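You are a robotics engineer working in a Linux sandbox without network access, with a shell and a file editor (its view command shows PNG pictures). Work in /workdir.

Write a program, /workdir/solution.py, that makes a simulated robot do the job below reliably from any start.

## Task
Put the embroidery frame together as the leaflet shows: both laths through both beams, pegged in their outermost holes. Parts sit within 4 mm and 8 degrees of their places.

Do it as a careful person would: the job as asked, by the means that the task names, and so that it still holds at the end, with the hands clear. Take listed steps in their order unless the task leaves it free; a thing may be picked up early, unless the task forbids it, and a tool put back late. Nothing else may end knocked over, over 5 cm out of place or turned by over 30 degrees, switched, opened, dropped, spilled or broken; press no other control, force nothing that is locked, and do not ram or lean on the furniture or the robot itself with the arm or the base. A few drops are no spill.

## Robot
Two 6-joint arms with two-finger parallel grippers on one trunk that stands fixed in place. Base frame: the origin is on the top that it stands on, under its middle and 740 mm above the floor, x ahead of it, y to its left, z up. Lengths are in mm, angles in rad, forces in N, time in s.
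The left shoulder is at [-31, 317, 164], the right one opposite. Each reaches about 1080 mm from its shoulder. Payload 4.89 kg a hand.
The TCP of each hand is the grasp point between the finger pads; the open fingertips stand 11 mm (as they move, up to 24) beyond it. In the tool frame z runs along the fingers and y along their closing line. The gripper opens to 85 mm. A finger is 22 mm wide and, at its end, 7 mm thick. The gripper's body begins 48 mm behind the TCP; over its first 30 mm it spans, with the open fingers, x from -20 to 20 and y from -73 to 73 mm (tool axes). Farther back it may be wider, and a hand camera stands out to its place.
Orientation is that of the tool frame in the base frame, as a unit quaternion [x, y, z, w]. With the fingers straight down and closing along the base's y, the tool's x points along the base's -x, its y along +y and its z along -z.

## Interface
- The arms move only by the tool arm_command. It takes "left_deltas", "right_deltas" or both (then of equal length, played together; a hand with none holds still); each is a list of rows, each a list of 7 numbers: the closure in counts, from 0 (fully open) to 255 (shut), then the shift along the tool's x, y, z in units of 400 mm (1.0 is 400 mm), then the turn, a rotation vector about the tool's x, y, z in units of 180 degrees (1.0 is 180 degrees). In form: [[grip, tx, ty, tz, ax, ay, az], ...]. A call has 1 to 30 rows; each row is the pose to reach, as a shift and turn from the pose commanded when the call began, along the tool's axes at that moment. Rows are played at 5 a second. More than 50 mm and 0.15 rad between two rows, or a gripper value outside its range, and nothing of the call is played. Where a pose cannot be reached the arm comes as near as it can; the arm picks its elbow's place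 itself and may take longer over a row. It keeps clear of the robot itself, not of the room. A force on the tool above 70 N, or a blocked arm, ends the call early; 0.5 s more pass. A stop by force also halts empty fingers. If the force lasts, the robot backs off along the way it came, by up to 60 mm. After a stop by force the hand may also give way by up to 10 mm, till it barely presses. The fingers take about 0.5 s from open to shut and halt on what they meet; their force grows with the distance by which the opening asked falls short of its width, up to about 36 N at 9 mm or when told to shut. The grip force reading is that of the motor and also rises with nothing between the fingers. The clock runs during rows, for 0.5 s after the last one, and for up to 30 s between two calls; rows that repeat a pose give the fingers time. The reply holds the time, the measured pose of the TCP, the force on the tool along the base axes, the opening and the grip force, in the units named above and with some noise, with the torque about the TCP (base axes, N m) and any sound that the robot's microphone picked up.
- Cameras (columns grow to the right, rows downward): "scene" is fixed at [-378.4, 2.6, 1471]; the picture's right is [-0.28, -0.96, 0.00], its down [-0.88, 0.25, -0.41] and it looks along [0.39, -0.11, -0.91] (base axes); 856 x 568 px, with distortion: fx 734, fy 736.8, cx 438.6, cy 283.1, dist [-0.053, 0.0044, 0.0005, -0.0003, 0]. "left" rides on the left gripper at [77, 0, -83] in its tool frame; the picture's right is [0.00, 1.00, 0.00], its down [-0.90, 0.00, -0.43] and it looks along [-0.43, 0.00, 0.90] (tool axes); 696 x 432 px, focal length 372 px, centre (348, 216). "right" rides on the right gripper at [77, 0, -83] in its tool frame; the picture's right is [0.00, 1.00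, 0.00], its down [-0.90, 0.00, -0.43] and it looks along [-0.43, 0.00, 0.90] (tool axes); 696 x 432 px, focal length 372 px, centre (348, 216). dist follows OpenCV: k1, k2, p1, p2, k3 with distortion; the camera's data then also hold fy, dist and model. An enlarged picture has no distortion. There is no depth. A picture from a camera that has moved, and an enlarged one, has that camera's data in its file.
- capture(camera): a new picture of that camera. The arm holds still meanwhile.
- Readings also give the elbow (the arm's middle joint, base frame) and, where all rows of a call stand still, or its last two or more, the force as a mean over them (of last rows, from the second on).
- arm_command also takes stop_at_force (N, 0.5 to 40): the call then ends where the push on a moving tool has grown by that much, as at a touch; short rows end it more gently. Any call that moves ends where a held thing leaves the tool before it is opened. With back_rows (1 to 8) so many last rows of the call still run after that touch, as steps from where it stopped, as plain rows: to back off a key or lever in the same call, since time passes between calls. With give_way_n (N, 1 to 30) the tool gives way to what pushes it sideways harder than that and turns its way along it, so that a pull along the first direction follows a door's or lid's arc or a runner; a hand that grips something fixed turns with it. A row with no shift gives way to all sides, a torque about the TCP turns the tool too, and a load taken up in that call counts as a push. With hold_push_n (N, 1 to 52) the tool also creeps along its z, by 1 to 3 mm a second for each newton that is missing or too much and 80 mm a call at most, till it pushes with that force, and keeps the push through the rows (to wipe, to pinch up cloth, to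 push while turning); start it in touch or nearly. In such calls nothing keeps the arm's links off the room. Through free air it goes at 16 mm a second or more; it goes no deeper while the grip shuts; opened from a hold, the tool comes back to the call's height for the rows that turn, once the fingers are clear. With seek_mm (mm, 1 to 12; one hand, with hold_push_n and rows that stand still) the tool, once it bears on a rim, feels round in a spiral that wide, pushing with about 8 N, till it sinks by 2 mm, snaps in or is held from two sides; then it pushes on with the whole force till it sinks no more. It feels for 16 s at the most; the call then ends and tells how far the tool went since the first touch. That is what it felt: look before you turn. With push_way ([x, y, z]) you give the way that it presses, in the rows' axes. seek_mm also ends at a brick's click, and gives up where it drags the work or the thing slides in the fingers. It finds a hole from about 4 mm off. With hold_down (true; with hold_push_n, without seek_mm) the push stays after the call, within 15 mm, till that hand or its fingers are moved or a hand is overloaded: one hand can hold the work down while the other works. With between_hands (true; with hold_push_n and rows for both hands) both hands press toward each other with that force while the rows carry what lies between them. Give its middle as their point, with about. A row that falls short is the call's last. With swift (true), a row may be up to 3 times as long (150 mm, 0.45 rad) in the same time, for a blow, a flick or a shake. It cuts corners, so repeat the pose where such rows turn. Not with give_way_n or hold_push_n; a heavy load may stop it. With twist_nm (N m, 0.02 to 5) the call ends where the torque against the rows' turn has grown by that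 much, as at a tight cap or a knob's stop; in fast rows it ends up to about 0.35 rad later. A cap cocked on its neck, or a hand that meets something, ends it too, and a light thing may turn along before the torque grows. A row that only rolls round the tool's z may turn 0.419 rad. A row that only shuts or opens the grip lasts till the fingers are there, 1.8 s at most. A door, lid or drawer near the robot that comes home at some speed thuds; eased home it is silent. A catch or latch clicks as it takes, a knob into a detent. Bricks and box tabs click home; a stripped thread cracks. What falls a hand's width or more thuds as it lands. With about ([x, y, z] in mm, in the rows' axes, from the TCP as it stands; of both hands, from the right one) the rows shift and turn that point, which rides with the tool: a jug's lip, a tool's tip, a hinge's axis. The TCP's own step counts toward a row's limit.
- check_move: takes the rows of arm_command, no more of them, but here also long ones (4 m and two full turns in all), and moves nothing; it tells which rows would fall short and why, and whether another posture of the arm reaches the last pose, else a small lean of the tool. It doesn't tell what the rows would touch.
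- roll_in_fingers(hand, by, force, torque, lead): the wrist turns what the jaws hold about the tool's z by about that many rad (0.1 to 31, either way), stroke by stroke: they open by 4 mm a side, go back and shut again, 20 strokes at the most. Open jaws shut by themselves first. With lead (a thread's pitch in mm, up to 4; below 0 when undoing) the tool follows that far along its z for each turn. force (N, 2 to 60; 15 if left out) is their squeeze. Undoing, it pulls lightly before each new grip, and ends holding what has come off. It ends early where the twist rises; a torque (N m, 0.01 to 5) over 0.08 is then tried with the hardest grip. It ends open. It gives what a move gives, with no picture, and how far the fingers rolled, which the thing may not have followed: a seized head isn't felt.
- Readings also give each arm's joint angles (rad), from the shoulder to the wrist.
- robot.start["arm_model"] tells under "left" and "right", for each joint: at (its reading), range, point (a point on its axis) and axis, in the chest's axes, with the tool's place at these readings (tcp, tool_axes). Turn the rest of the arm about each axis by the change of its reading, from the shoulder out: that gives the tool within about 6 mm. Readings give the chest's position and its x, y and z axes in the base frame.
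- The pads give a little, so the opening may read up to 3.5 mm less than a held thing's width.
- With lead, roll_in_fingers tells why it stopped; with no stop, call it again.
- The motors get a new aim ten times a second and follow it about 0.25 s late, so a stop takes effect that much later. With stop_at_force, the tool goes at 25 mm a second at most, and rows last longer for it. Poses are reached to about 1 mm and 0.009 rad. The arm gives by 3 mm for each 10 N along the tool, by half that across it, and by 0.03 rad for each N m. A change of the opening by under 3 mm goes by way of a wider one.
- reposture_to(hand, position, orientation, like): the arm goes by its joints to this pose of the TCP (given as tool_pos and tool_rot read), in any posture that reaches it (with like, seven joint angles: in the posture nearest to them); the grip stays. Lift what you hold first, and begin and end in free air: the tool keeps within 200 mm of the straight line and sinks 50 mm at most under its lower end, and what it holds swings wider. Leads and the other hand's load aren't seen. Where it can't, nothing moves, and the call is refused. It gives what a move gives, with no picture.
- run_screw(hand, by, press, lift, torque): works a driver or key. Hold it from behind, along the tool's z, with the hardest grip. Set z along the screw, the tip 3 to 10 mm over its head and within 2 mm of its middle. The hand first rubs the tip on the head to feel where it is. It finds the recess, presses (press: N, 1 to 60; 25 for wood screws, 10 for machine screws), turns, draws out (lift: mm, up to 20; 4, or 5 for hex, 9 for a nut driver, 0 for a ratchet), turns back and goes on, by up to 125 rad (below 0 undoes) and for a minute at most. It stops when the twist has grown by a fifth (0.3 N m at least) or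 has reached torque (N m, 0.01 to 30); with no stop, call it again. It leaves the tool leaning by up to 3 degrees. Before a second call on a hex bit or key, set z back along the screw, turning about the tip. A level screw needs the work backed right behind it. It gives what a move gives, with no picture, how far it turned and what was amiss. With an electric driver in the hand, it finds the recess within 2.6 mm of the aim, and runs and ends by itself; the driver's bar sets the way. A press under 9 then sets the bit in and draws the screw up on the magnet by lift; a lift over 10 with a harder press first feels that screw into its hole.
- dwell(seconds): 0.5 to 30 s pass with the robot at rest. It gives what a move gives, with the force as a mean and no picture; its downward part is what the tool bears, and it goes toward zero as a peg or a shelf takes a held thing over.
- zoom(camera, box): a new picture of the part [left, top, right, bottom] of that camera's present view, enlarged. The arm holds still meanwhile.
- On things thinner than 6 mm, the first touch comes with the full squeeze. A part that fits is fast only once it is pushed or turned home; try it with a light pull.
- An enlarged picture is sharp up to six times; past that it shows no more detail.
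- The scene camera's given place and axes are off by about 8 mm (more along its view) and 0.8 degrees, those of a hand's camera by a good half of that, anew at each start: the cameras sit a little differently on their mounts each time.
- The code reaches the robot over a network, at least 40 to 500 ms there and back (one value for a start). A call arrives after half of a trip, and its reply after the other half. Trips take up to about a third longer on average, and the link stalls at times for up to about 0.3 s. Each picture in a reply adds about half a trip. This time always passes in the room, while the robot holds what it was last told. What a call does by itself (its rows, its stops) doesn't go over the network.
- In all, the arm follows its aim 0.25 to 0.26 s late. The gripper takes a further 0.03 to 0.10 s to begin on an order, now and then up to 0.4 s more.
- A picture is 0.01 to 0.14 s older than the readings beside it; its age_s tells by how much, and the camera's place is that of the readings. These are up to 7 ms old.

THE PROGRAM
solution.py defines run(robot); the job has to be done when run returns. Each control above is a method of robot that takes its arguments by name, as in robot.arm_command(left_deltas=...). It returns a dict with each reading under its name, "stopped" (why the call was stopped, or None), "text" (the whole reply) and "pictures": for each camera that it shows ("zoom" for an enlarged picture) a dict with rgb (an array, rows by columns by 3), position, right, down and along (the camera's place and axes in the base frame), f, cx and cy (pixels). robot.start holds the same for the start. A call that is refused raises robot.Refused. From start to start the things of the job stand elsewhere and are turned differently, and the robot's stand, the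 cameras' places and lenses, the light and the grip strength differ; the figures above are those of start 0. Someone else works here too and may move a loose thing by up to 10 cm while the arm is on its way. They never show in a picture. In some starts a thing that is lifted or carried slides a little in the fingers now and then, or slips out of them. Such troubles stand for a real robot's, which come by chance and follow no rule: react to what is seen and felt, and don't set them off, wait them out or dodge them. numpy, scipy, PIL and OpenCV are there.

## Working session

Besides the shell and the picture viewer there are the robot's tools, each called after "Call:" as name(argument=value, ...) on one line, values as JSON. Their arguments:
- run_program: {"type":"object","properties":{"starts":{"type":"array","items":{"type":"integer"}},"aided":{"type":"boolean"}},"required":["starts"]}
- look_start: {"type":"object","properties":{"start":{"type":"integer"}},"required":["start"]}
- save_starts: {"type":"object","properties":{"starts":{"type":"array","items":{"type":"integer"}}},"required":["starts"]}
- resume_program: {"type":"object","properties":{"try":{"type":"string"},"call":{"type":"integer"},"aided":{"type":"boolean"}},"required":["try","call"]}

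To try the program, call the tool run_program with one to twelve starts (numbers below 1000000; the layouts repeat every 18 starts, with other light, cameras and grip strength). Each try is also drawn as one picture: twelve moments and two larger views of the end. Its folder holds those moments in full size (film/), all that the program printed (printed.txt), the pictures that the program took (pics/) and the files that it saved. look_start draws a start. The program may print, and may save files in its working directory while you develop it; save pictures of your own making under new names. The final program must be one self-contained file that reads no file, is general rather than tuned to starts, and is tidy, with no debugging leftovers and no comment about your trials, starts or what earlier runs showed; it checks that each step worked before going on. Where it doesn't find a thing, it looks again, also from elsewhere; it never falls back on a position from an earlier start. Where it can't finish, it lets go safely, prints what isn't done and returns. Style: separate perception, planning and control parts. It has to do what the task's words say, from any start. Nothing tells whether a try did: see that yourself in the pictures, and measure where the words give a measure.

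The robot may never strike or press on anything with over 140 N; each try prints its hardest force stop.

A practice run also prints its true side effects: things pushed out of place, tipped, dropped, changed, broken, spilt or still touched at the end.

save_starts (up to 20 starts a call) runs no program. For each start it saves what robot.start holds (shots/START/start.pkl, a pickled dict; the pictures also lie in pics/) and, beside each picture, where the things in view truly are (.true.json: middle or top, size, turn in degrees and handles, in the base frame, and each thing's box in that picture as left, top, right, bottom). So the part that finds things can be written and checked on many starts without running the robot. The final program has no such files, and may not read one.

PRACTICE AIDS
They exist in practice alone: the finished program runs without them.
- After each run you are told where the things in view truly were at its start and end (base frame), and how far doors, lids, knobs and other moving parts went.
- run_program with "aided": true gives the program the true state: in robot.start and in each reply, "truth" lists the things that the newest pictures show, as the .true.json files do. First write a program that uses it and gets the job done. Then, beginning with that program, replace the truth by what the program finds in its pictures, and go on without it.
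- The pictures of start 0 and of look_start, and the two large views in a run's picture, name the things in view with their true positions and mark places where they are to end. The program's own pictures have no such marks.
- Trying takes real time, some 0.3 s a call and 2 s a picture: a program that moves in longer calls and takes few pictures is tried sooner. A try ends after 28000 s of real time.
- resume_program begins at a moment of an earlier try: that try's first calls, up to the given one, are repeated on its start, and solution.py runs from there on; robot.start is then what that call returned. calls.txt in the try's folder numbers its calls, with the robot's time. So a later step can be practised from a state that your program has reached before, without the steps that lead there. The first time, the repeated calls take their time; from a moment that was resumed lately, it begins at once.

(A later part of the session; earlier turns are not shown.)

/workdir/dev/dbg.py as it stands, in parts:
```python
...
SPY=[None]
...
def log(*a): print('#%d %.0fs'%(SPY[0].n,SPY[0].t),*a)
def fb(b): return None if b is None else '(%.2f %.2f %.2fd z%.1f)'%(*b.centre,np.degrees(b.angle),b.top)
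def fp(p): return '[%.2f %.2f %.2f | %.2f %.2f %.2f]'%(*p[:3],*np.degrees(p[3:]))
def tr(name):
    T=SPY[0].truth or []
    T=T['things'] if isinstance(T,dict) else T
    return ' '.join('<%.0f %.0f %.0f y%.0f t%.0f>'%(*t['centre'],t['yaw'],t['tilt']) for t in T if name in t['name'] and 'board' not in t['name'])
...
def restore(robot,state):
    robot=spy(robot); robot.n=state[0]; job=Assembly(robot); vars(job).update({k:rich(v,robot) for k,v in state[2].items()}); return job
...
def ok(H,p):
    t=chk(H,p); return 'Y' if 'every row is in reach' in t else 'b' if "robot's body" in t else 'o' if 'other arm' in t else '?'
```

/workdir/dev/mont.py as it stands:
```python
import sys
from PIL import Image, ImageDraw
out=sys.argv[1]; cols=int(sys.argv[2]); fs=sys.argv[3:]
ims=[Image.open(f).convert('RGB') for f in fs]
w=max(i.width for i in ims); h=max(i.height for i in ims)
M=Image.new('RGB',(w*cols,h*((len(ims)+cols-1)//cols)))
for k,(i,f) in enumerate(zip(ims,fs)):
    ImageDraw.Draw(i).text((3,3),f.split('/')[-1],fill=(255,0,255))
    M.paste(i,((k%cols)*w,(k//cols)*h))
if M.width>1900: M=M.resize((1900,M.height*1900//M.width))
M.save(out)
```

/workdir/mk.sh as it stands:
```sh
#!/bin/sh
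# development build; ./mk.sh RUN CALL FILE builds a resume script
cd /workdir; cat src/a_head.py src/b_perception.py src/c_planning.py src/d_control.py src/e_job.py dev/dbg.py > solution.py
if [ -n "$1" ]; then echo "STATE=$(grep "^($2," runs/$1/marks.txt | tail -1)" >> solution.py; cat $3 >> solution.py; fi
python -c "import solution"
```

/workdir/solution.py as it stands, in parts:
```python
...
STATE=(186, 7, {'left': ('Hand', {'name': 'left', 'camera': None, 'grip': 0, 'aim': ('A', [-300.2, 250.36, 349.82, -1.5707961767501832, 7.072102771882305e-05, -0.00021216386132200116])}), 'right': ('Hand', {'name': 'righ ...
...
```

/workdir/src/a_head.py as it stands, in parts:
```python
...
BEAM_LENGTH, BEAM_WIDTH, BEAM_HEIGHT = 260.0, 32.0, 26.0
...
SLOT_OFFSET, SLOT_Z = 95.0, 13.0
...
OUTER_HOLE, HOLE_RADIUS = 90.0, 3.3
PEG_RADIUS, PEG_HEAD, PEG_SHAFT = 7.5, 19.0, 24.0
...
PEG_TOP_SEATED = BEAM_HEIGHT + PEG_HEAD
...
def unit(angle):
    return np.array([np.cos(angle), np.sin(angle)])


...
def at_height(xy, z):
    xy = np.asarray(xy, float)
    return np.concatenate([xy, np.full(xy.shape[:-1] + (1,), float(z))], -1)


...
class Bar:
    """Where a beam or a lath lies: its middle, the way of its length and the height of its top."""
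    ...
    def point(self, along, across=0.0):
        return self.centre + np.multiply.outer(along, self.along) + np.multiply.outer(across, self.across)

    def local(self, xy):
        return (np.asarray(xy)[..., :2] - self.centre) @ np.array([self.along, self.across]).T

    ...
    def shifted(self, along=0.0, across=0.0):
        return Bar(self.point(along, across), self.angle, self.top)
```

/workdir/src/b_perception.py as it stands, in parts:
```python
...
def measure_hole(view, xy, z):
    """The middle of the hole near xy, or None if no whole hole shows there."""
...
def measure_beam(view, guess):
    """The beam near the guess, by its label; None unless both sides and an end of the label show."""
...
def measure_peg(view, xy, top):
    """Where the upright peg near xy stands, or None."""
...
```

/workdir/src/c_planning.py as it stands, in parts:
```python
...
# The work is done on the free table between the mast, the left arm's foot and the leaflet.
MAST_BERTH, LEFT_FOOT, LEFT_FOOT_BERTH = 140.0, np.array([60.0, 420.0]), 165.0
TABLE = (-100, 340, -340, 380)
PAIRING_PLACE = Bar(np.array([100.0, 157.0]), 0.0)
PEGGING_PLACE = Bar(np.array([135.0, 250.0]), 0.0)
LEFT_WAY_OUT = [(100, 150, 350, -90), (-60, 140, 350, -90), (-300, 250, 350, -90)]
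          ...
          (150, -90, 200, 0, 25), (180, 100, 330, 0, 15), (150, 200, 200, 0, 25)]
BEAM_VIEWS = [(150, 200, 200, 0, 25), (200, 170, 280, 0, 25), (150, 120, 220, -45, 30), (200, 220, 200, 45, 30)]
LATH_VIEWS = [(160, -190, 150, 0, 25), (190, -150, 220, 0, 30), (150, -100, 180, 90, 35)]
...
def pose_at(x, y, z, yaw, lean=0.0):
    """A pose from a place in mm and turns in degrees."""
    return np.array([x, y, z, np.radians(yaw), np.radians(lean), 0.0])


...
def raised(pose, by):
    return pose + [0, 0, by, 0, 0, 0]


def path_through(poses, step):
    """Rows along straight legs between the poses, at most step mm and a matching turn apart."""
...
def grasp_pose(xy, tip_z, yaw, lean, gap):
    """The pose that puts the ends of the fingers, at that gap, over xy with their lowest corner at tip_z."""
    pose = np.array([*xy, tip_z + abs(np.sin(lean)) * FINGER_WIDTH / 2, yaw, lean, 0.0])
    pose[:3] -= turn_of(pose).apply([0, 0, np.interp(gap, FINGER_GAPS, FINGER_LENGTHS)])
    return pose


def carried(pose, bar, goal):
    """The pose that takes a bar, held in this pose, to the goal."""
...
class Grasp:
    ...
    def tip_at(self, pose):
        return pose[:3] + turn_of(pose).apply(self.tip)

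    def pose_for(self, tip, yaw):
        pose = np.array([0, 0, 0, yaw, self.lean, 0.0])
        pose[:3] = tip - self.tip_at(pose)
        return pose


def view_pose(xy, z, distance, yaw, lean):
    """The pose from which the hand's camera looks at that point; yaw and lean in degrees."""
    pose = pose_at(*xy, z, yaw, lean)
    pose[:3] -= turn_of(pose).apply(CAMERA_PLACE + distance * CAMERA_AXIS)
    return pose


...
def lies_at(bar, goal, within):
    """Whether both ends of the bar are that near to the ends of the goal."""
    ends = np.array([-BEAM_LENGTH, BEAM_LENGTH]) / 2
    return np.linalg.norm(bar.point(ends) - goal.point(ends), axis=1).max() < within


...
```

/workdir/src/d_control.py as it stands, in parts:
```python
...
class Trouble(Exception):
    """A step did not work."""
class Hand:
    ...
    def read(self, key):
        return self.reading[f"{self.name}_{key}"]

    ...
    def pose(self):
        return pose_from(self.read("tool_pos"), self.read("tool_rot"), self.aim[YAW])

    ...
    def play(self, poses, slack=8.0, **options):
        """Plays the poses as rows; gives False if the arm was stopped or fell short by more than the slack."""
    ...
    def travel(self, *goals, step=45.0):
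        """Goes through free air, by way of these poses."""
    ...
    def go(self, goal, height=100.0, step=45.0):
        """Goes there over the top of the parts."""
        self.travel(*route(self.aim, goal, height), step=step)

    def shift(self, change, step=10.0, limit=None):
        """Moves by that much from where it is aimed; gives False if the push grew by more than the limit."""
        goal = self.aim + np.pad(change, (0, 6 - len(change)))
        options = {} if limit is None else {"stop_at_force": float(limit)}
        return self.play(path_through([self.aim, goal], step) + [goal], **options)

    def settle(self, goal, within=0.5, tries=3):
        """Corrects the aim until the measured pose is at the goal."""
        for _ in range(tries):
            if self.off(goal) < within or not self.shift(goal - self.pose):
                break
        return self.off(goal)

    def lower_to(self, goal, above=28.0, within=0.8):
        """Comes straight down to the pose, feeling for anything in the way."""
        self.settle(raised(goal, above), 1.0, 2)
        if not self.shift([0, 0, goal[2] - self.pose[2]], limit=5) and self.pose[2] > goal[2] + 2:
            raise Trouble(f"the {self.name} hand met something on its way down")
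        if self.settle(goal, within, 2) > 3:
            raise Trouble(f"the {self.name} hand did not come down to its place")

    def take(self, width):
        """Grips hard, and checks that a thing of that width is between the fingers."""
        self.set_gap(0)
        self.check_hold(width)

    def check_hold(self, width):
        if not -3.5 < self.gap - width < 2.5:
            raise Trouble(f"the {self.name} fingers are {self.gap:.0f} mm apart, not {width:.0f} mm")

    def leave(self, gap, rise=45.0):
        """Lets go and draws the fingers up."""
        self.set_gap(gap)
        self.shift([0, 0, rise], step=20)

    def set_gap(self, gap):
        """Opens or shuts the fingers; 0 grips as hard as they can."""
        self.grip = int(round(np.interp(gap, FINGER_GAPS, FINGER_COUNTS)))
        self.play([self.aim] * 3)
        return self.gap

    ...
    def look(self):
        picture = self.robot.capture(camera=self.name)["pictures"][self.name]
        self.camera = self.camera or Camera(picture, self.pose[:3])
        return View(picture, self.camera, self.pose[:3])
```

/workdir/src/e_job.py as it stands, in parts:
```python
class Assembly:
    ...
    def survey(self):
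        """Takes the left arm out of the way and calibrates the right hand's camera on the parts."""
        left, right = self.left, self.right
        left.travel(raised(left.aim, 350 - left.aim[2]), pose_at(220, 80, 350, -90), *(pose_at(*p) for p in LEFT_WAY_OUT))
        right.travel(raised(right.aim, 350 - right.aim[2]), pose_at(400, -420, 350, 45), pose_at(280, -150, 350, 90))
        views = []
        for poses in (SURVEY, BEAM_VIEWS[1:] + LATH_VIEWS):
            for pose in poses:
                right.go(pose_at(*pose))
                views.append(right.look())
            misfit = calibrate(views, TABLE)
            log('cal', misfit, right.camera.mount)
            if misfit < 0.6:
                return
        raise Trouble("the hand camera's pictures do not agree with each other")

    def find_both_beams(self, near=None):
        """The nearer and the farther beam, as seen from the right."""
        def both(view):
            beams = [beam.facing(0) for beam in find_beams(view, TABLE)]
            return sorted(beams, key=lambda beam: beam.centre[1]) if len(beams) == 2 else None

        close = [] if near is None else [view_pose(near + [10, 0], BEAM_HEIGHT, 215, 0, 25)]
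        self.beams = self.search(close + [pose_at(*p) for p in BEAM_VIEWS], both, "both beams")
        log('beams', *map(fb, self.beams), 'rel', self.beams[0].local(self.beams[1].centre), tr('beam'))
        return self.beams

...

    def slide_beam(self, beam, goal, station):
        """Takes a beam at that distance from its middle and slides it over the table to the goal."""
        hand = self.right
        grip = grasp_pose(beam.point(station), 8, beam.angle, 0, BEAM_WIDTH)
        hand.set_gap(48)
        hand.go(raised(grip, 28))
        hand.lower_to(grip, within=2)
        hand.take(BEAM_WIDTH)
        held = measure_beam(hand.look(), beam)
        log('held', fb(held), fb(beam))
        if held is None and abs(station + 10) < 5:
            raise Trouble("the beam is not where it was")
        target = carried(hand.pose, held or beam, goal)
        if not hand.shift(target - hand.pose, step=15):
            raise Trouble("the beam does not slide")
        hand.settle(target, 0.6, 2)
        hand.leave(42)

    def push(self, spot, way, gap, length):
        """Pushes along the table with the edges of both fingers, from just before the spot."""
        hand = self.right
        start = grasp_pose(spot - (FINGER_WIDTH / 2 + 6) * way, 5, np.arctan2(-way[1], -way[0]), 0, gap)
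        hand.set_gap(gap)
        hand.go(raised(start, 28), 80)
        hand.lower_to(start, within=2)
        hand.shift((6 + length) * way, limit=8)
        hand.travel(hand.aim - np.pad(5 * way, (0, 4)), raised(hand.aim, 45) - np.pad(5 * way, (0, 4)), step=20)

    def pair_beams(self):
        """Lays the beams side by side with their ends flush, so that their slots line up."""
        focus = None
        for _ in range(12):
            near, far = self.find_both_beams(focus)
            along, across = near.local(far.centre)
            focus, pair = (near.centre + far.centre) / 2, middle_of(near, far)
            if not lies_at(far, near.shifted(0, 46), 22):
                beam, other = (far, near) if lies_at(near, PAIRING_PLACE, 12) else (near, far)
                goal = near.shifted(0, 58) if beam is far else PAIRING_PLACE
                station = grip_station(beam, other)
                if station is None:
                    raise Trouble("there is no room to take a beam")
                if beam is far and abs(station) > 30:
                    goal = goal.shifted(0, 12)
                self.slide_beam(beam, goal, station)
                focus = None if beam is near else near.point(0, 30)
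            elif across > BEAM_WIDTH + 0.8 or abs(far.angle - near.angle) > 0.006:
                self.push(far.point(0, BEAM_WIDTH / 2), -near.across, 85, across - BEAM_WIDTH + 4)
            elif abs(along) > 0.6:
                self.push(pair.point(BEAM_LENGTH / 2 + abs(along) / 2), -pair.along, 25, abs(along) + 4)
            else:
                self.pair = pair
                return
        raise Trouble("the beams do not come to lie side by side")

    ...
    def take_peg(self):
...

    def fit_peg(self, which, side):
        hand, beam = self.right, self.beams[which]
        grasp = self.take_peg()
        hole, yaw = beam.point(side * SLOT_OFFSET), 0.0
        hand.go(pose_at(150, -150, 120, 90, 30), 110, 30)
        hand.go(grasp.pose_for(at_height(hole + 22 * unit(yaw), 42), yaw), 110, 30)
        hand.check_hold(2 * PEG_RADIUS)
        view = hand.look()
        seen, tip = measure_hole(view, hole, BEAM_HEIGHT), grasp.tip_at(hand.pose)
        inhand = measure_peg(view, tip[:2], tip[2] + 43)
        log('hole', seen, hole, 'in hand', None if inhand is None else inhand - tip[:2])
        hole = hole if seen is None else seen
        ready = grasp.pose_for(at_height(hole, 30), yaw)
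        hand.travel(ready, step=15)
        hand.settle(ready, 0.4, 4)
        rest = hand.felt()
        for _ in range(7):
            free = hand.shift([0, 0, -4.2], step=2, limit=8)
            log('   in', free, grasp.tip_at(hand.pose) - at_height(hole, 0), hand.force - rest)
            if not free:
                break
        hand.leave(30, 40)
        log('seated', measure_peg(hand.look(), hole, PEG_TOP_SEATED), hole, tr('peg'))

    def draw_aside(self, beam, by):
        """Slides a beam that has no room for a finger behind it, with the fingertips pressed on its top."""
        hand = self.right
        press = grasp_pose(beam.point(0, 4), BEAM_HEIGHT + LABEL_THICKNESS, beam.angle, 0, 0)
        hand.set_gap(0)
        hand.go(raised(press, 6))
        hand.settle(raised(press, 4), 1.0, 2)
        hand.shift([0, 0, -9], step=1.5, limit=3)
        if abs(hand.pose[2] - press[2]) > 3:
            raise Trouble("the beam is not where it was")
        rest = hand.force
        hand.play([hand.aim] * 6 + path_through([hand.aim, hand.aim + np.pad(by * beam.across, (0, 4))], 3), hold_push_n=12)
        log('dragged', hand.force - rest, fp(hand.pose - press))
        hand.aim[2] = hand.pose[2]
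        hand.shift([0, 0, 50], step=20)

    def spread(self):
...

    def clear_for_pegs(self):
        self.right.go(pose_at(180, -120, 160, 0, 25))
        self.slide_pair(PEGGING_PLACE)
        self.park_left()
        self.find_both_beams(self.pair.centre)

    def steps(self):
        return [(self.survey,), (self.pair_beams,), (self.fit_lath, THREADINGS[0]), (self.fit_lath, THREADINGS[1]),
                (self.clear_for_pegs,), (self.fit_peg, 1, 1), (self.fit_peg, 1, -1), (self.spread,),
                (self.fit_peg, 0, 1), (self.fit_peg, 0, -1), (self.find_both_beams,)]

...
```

View /workdir/dev/m1.png

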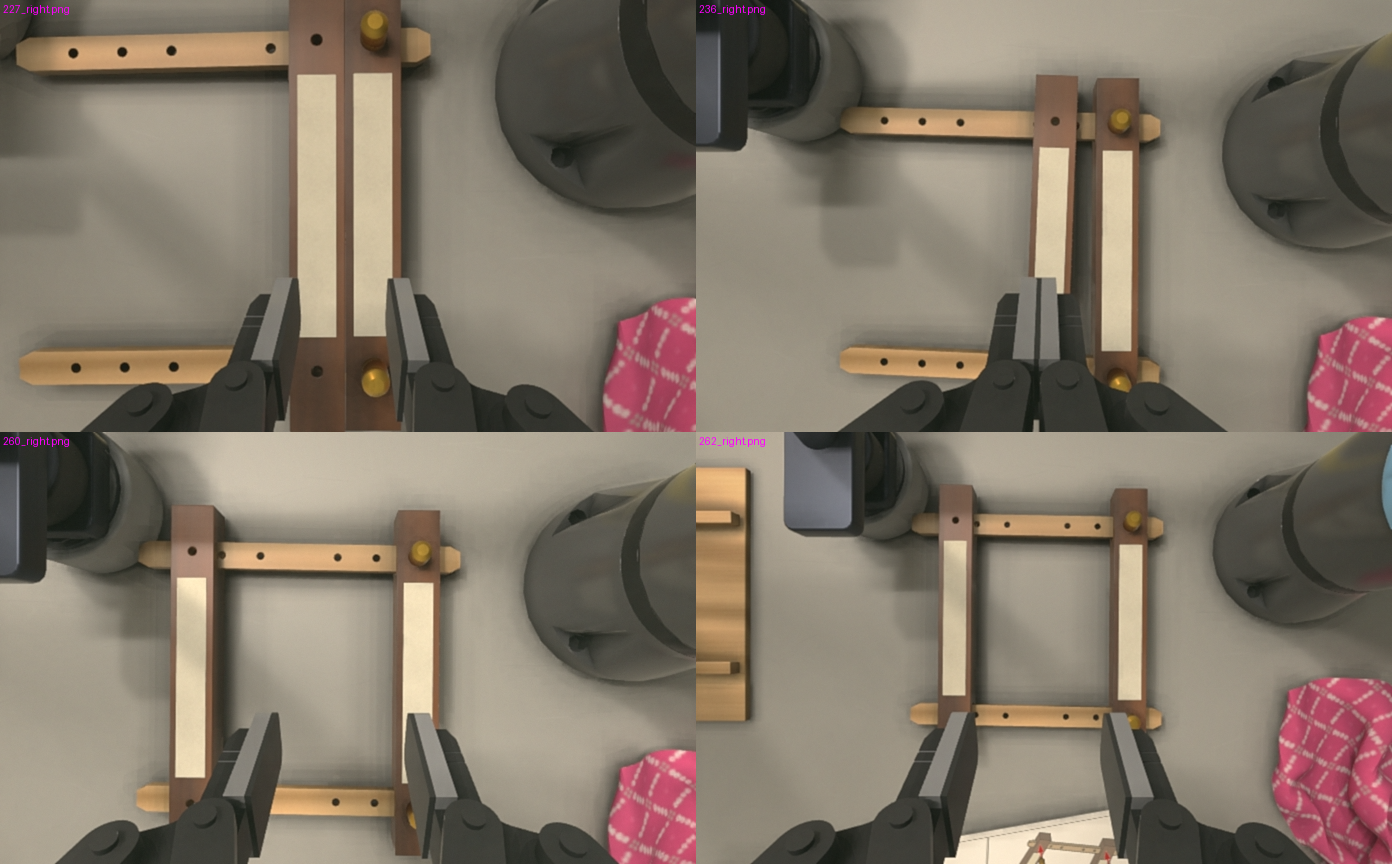

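```bash
cd /workdir; ls runs/028_start16/pics/*right.png | tail -12; python dev/mont.py dev/m1.png 2 $(ls runs/028_start16/pics/*right.png | tail -10 | head -8)
cat > dev/x.py <<'EOF'
def run(robot):
    job=restore(robot,STATE); robot=SPY[0]; R=job.right; R.set_gap(15)
    for yaw in(-60,-30,0,30,60,90):
        R.travel(pose_at(150,170,130,yaw,30))
        print('yaw',yaw,' '.join('%s:%s'%(xy,ok(R,grasp_pose(xy,28,np.radians(yaw),np.radians(30),15))) for xy in((45,266),(45,272),(45,278),(45,286),(45,295),(45,90),(45,82),(45,75),(38,75),(45,68))))
    R.travel(pose_at(150,170,130,0,0))
    print(' '.join('%s:%s'%(xy,ok(R,grasp_pose(xy,8,0,0,32))) for xy in((130,266),(130,272),(130,278),(130,286),(145,286),(145,295),(130,75),(130,60),(110,60),(90,60))))
EOF
./mk.sh 028_start16 186 dev/x.py
```

```text
runs/028_start16/pics/152_right.png
runs/028_start16/pics/162_right.png
runs/028_start16/pics/166_right.png
runs/028_start16/pics/174_right.png
runs/028_start16/pics/178_right.png
runs/028_start16/pics/193_right.png
runs/028_start16/pics/197_right.png
runs/028_start16/pics/202_right.png
runs/028_start16/pics/207_right.png
runs/028_start16/pics/223_right.png
runs/028_start16/pics/225_right.png
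runs/028_start16/pics/235_right.png
```

Call:
resume_program(try="028_start16", call=186, aided=true)

```text
start 16: the program ran to its end; ended at 334 s after 78 calls; force stops 0; side effects: none; picture: runs/031_start16/film.png
truly, at the start (base frame, mm): frame beam middle [71.0, 129.0, 13.0], turned -68.0 degrees; frame beam middle [146.0, 304.0, 13.0], turned -102.0 degrees; frame lath middle [108.0, -160.0, 24.0], turned -90.0 degrees; frame lath middle [108.0, -212.0, 24.0], turned -90.0 degrees; brass peg middle [33.0, -270.0, 32.0], turned 90.0 degrees; brass peg middle [83.0, -270.0, 32.0], turned 90.0 degrees; brass peg middle [133.0, -270.0, 32.0], turned 90.0 degrees; brass peg middle [183.0, -270.0, 32.0], turned 90.0 degrees; frame leaflet middle [457.0, 65.0, 133.0], turned -80.0 degrees; yellow t-shirt middle [322.0, -444.0, 9.0], its own corners (two of the hem, then the upper outer ends) [[388.0, -323.0, 2.0], [381.0, -324.0, 16.0], [459.0, -425.0, 9.0], [468.0, -435.0, 10.0]], the middle of its top edge [226.0, -347.0, 23.0], 32% lying open
truly, at the end (base frame, mm): frame beam middle [135.0, 234.0, 13.0], turned -90.0 degrees; frame beam middle [134.0, 266.0, 13.0], turned -90.0 degrees; frame lath middle [41.0, 175.0, 12.0], turned -179.0 degrees; frame lath middle [231.0, 176.0, 12.0], turned -179.0 degrees; brass peg middle [33.0, -270.0, 32.0], turned 90.0 degrees; brass peg middle [83.0, -270.0, 32.0], turned 90.0 degrees; brass peg middle [39.0, 265.0, 24.0], turned 0.0 degrees; brass peg middle [229.0, 266.0, 24.0], turned 0.0 degrees; frame leaflet middle [457.0, 65.0, 133.0], turned -80.0 degrees; pink scarf middle [345.0, 508.0, 18.0], its own corners [[384.0, 483.0, 1.0], [445.0, 590.0, 1.0], [250.0,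 601.0, 1.0], [215.0, 441.0, 1.0]], 37% lying open; lath board middle [108.0, -215.0, 17.0], turned -90.0 degrees
yaw -60 (45, 266):Y (45, 272):Y (45, 278):Y (45, 286):Y (45, 295):Y (45, 90):b (45, 82):b (45, 75):b (38, 75):b (45, 68):b
yaw -30 (45, 266):Y (45, 272):Y (45, 278):Y (45, 286):Y (45, 295):Y (45, 90):Y (45, 82):Y (45, 75):Y (38, 75):Y (45, 68):Y
yaw 0 (45, 266):Y (45, 272):Y (45, 278):Y (45, 286):Y (45, 295):o (45, 90):Y (45, 82):Y (45, 75):Y (38, 75):Y (45, 68):Y
yaw 30 (45, 266):Y (45, 272):b (45, 278):o (45, 286):o (45, 295):o (45, 90):Y (45, 82):Y (45, 75):Y (38, 75):Y (45, 68):Y
yaw 60 (45, 266):o (45, 272):o (45, 278):o (45, 286):o (45, 295):o (45, 90):Y (45, 82):Y (45, 75):Y (38, 75):Y (45, 68):Y
yaw 90 (45, 266):o (45, 272):o (45, 278):o (45, 286):o (45, 295):o (45, 90):Y (45, 82):Y (45, 75):Y (38, 75):Y (45, 68):Y
(130, 266):Y (130, 272):Y (130, 278):Y (130, 286):Y (145, 286):Y (145, 295):Y (130, 75):Y (130, 60):Y (110, 60):Y (90, 60):Y
```

View /workdir/dev/m1.png

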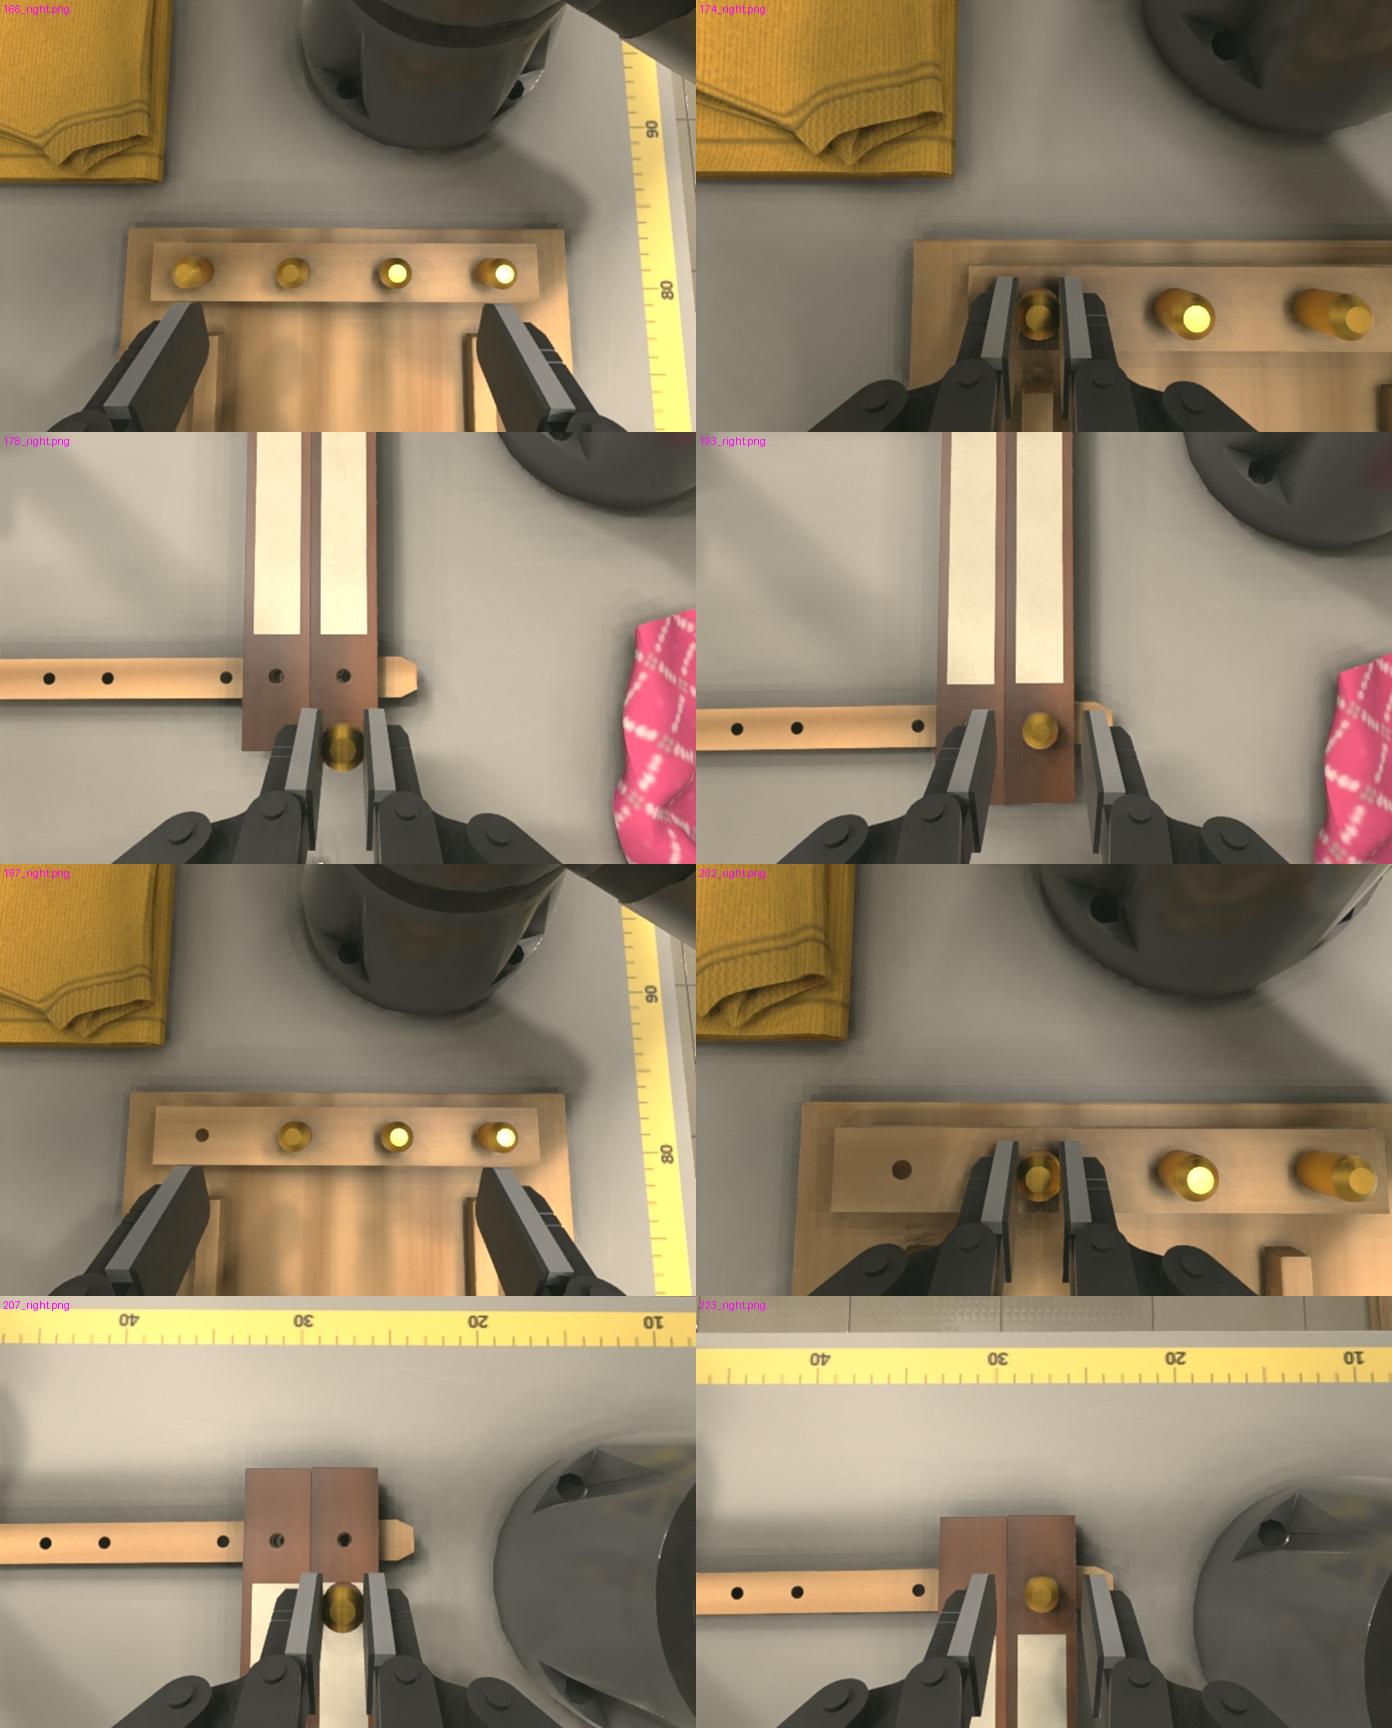

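```bash
cd /workdir; python - <<'EOF'
p='src/c_planning.py'; s=open(p).read()
s=s.replace("PEGGING_PLACE = Bar(np.array([135.0, 250.0]), 0.0)","PEGGING_PLACE = Bar(np.array([137.0, 260.0]), 0.0)")
s=s.replace("LEFT_FOOT_BERTH = 140.0, np.array([60.0, 420.0]), 165.0","LEFT_FOOT_BERTH = 140.0, np.array([60.0, 420.0]), 160.0")
s=s.replace("BEAM_VIEWS = [(150, 200, 200, 0, 25), (200, 170, 280, 0, 25),","BEAM_VIEWS = [(210, 200, 230, 0, 25), (150, 200, 200, 0, 25), (200, 120, 300, 0, 25),")
open(p,'w').write(s)
p='src/e_job.py'; s=open(p).read()
s=s.replace("""        close = [] if near is None else [view_pose(near + [10, 0], BEAM_HEIGHT, 215, 0, 25)]
""","""        close = [] if near is None else [view_pose(near + [48, 0], BEAM_HEIGHT, 245, 0, 25)]
""")
s=s.replace("BEAM_VIEWS[1:] + LATH_VIEWS","BEAM_VIEWS + LATH_VIEWS")
a=s.index("    def slide_beam"); b=s.index("    def push(")
s=s[:a]+'''    def slide_beam(self, beam, station, *goals, room=30.0):
        """Takes a beam at that distance from its middle and slides it over the table by way of the goals.

        With little room beside the beam only the thin ends of the fingers go down.
        """
        hand = self.right
        grip = grasp_pose(beam.point(station), 8 if room > 18 else 20, beam.angle, 0, BEAM_WIDTH)
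        hand.set_gap(48 if room > 26 else 38)
        hand.go(raised(grip, 28))
        hand.lower_to(grip, within=2 if room > 26 else 0.8)
        hand.take(BEAM_WIDTH)
        held, start = measure_beam(hand.look(), beam), hand.pose
        log('held', fb(held), fb(beam))
        if held is None and abs(station + 10) < 5:
            raise Trouble("the beam is not where it was")
        for goal in goals:
            target = carried(start, held or beam, goal)
            if not hand.shift(target - hand.pose, step=10):
                raise Trouble("the beam does not slide")
        hand.settle(target, 0.5, 2)
        hand.leave(40)

'''+s[b:]
s=s.replace("self.slide_beam(beam, goal, station)","self.slide_beam(beam, station, goal)")
a=s.index("    def fit_peg"); b=s.index("    def clear_for_pegs")
s=s[:a]+'''    def fit_peg(self, which, side):
        hand, beam = self.right, self.beams[which]
        grasp = self.take_peg()
        hole, yaw = beam.point(side * SLOT_OFFSET), np.radians(-30)
        hand.go(pose_at(150, -150, 120, 90, 30), 110, 30)
        hand.go(grasp.pose_for(at_height(hole - 22 * -unit(yaw), 42), yaw), 110, 30)
        hand.check_hold(2 * PEG_RADIUS)
        seen = measure_hole(hand.look(), hole, BEAM_HEIGHT)
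        log('hole', seen, hole, 'tip', grasp.tip_at(hand.pose), tr('peg'))
        hole = hole if seen is None else seen
        for aside in (0, 2, -2, 4, -4):
            ready = grasp.pose_for(at_height(hole + aside * unit(yaw), 36), yaw)
            hand.travel(ready, step=15)
            hand.settle(ready, 0.4, 4)
            hand.shift([0, 0, -38], step=2.5, limit=7)
            log('   in', grasp.tip_at(hand.pose) - at_height(hole, 0), hand.force)
            if grasp.tip_at(hand.pose)[2] < 11.5:
                break
            hand.shift([0, 0, ready[2] - hand.pose[2]], step=5)
        else:
            raise Trouble("the peg does not go in")
        hand.leave(30, 40)
        log('seated', measure_peg(hand.look(), hole, PEG_TOP_SEATED), hole, tr('peg'))

    def draw_aside(self, beam, by):
        """Slides a beam that has no room for a finger behind it, with the fingertips pressed on its top."""
        hand = self.right
        press = grasp_pose(beam.point(0, 6), BEAM_HEIGHT, beam.angle, 0, 0)
        hand.set_gap(0)
        hand.go(raised(press, 6))
        hand.settle(raised(press, 4), 1.0, 2)
        hand.shift([0, 0, -9], step=1.5, limit=3)
        if abs(hand.pose[2] - press[2]) > 3:
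            raise Trouble("the beam is not where it was")
        rest = hand.force
        hand.play([hand.aim] * 6 + path_through([hand.aim, hand.aim + np.pad(by * beam.across, (0, 4))], 3), hold_push_n=9)
        log('dragged', hand.force - rest, fp(hand.pose - press))
        hand.shift([0, 0, 50], step=20)
        hand.aim[:3] = hand.pose[:3]
        hand.set_gap(85)

    def spread(self):
        """Slides the near beam along the laths to their outermost holes, square to the far one."""
        home = PEGGING_PLACE.shifted(0, BEAM_WIDTH / 2)
        for _ in range(8):
            near, far = self.find_both_beams(np.mean([beam.centre for beam in self.beams], 0))
            goal, apart = far.shifted(0, -2 * OUTER_HOLE), -far.local(near.centre)[1]
            if lies_at(near, goal, 1.2):
                return
            if apart < BEAM_WIDTH + 11:
                self.draw_aside(near, -22)
            elif not lies_at(far, home, 16):
                self.slide_beam(far, 10, near.shifted(0, apart), home, room=apart - BEAM_WIDTH)
            else:
                self.slide_beam(near, -10, far.shifted(0, -apart), goal, room=apart - BEAM_WIDTH)
        raise Trouble("the near beam does not come to the outermost holes")

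'''+s[b:]
s=s.replace("hole - 22 * -unit(yaw)","hole + 22 * unit(yaw)")
s=s.replace("(self.fit_peg, 0, -1), (self.find_both_beams,)]","(self.fit_peg, 0, -1), (self.spread,)]")
open(p,'w').write(s)
EOF
./mk.sh
```

```text
(no output)
```

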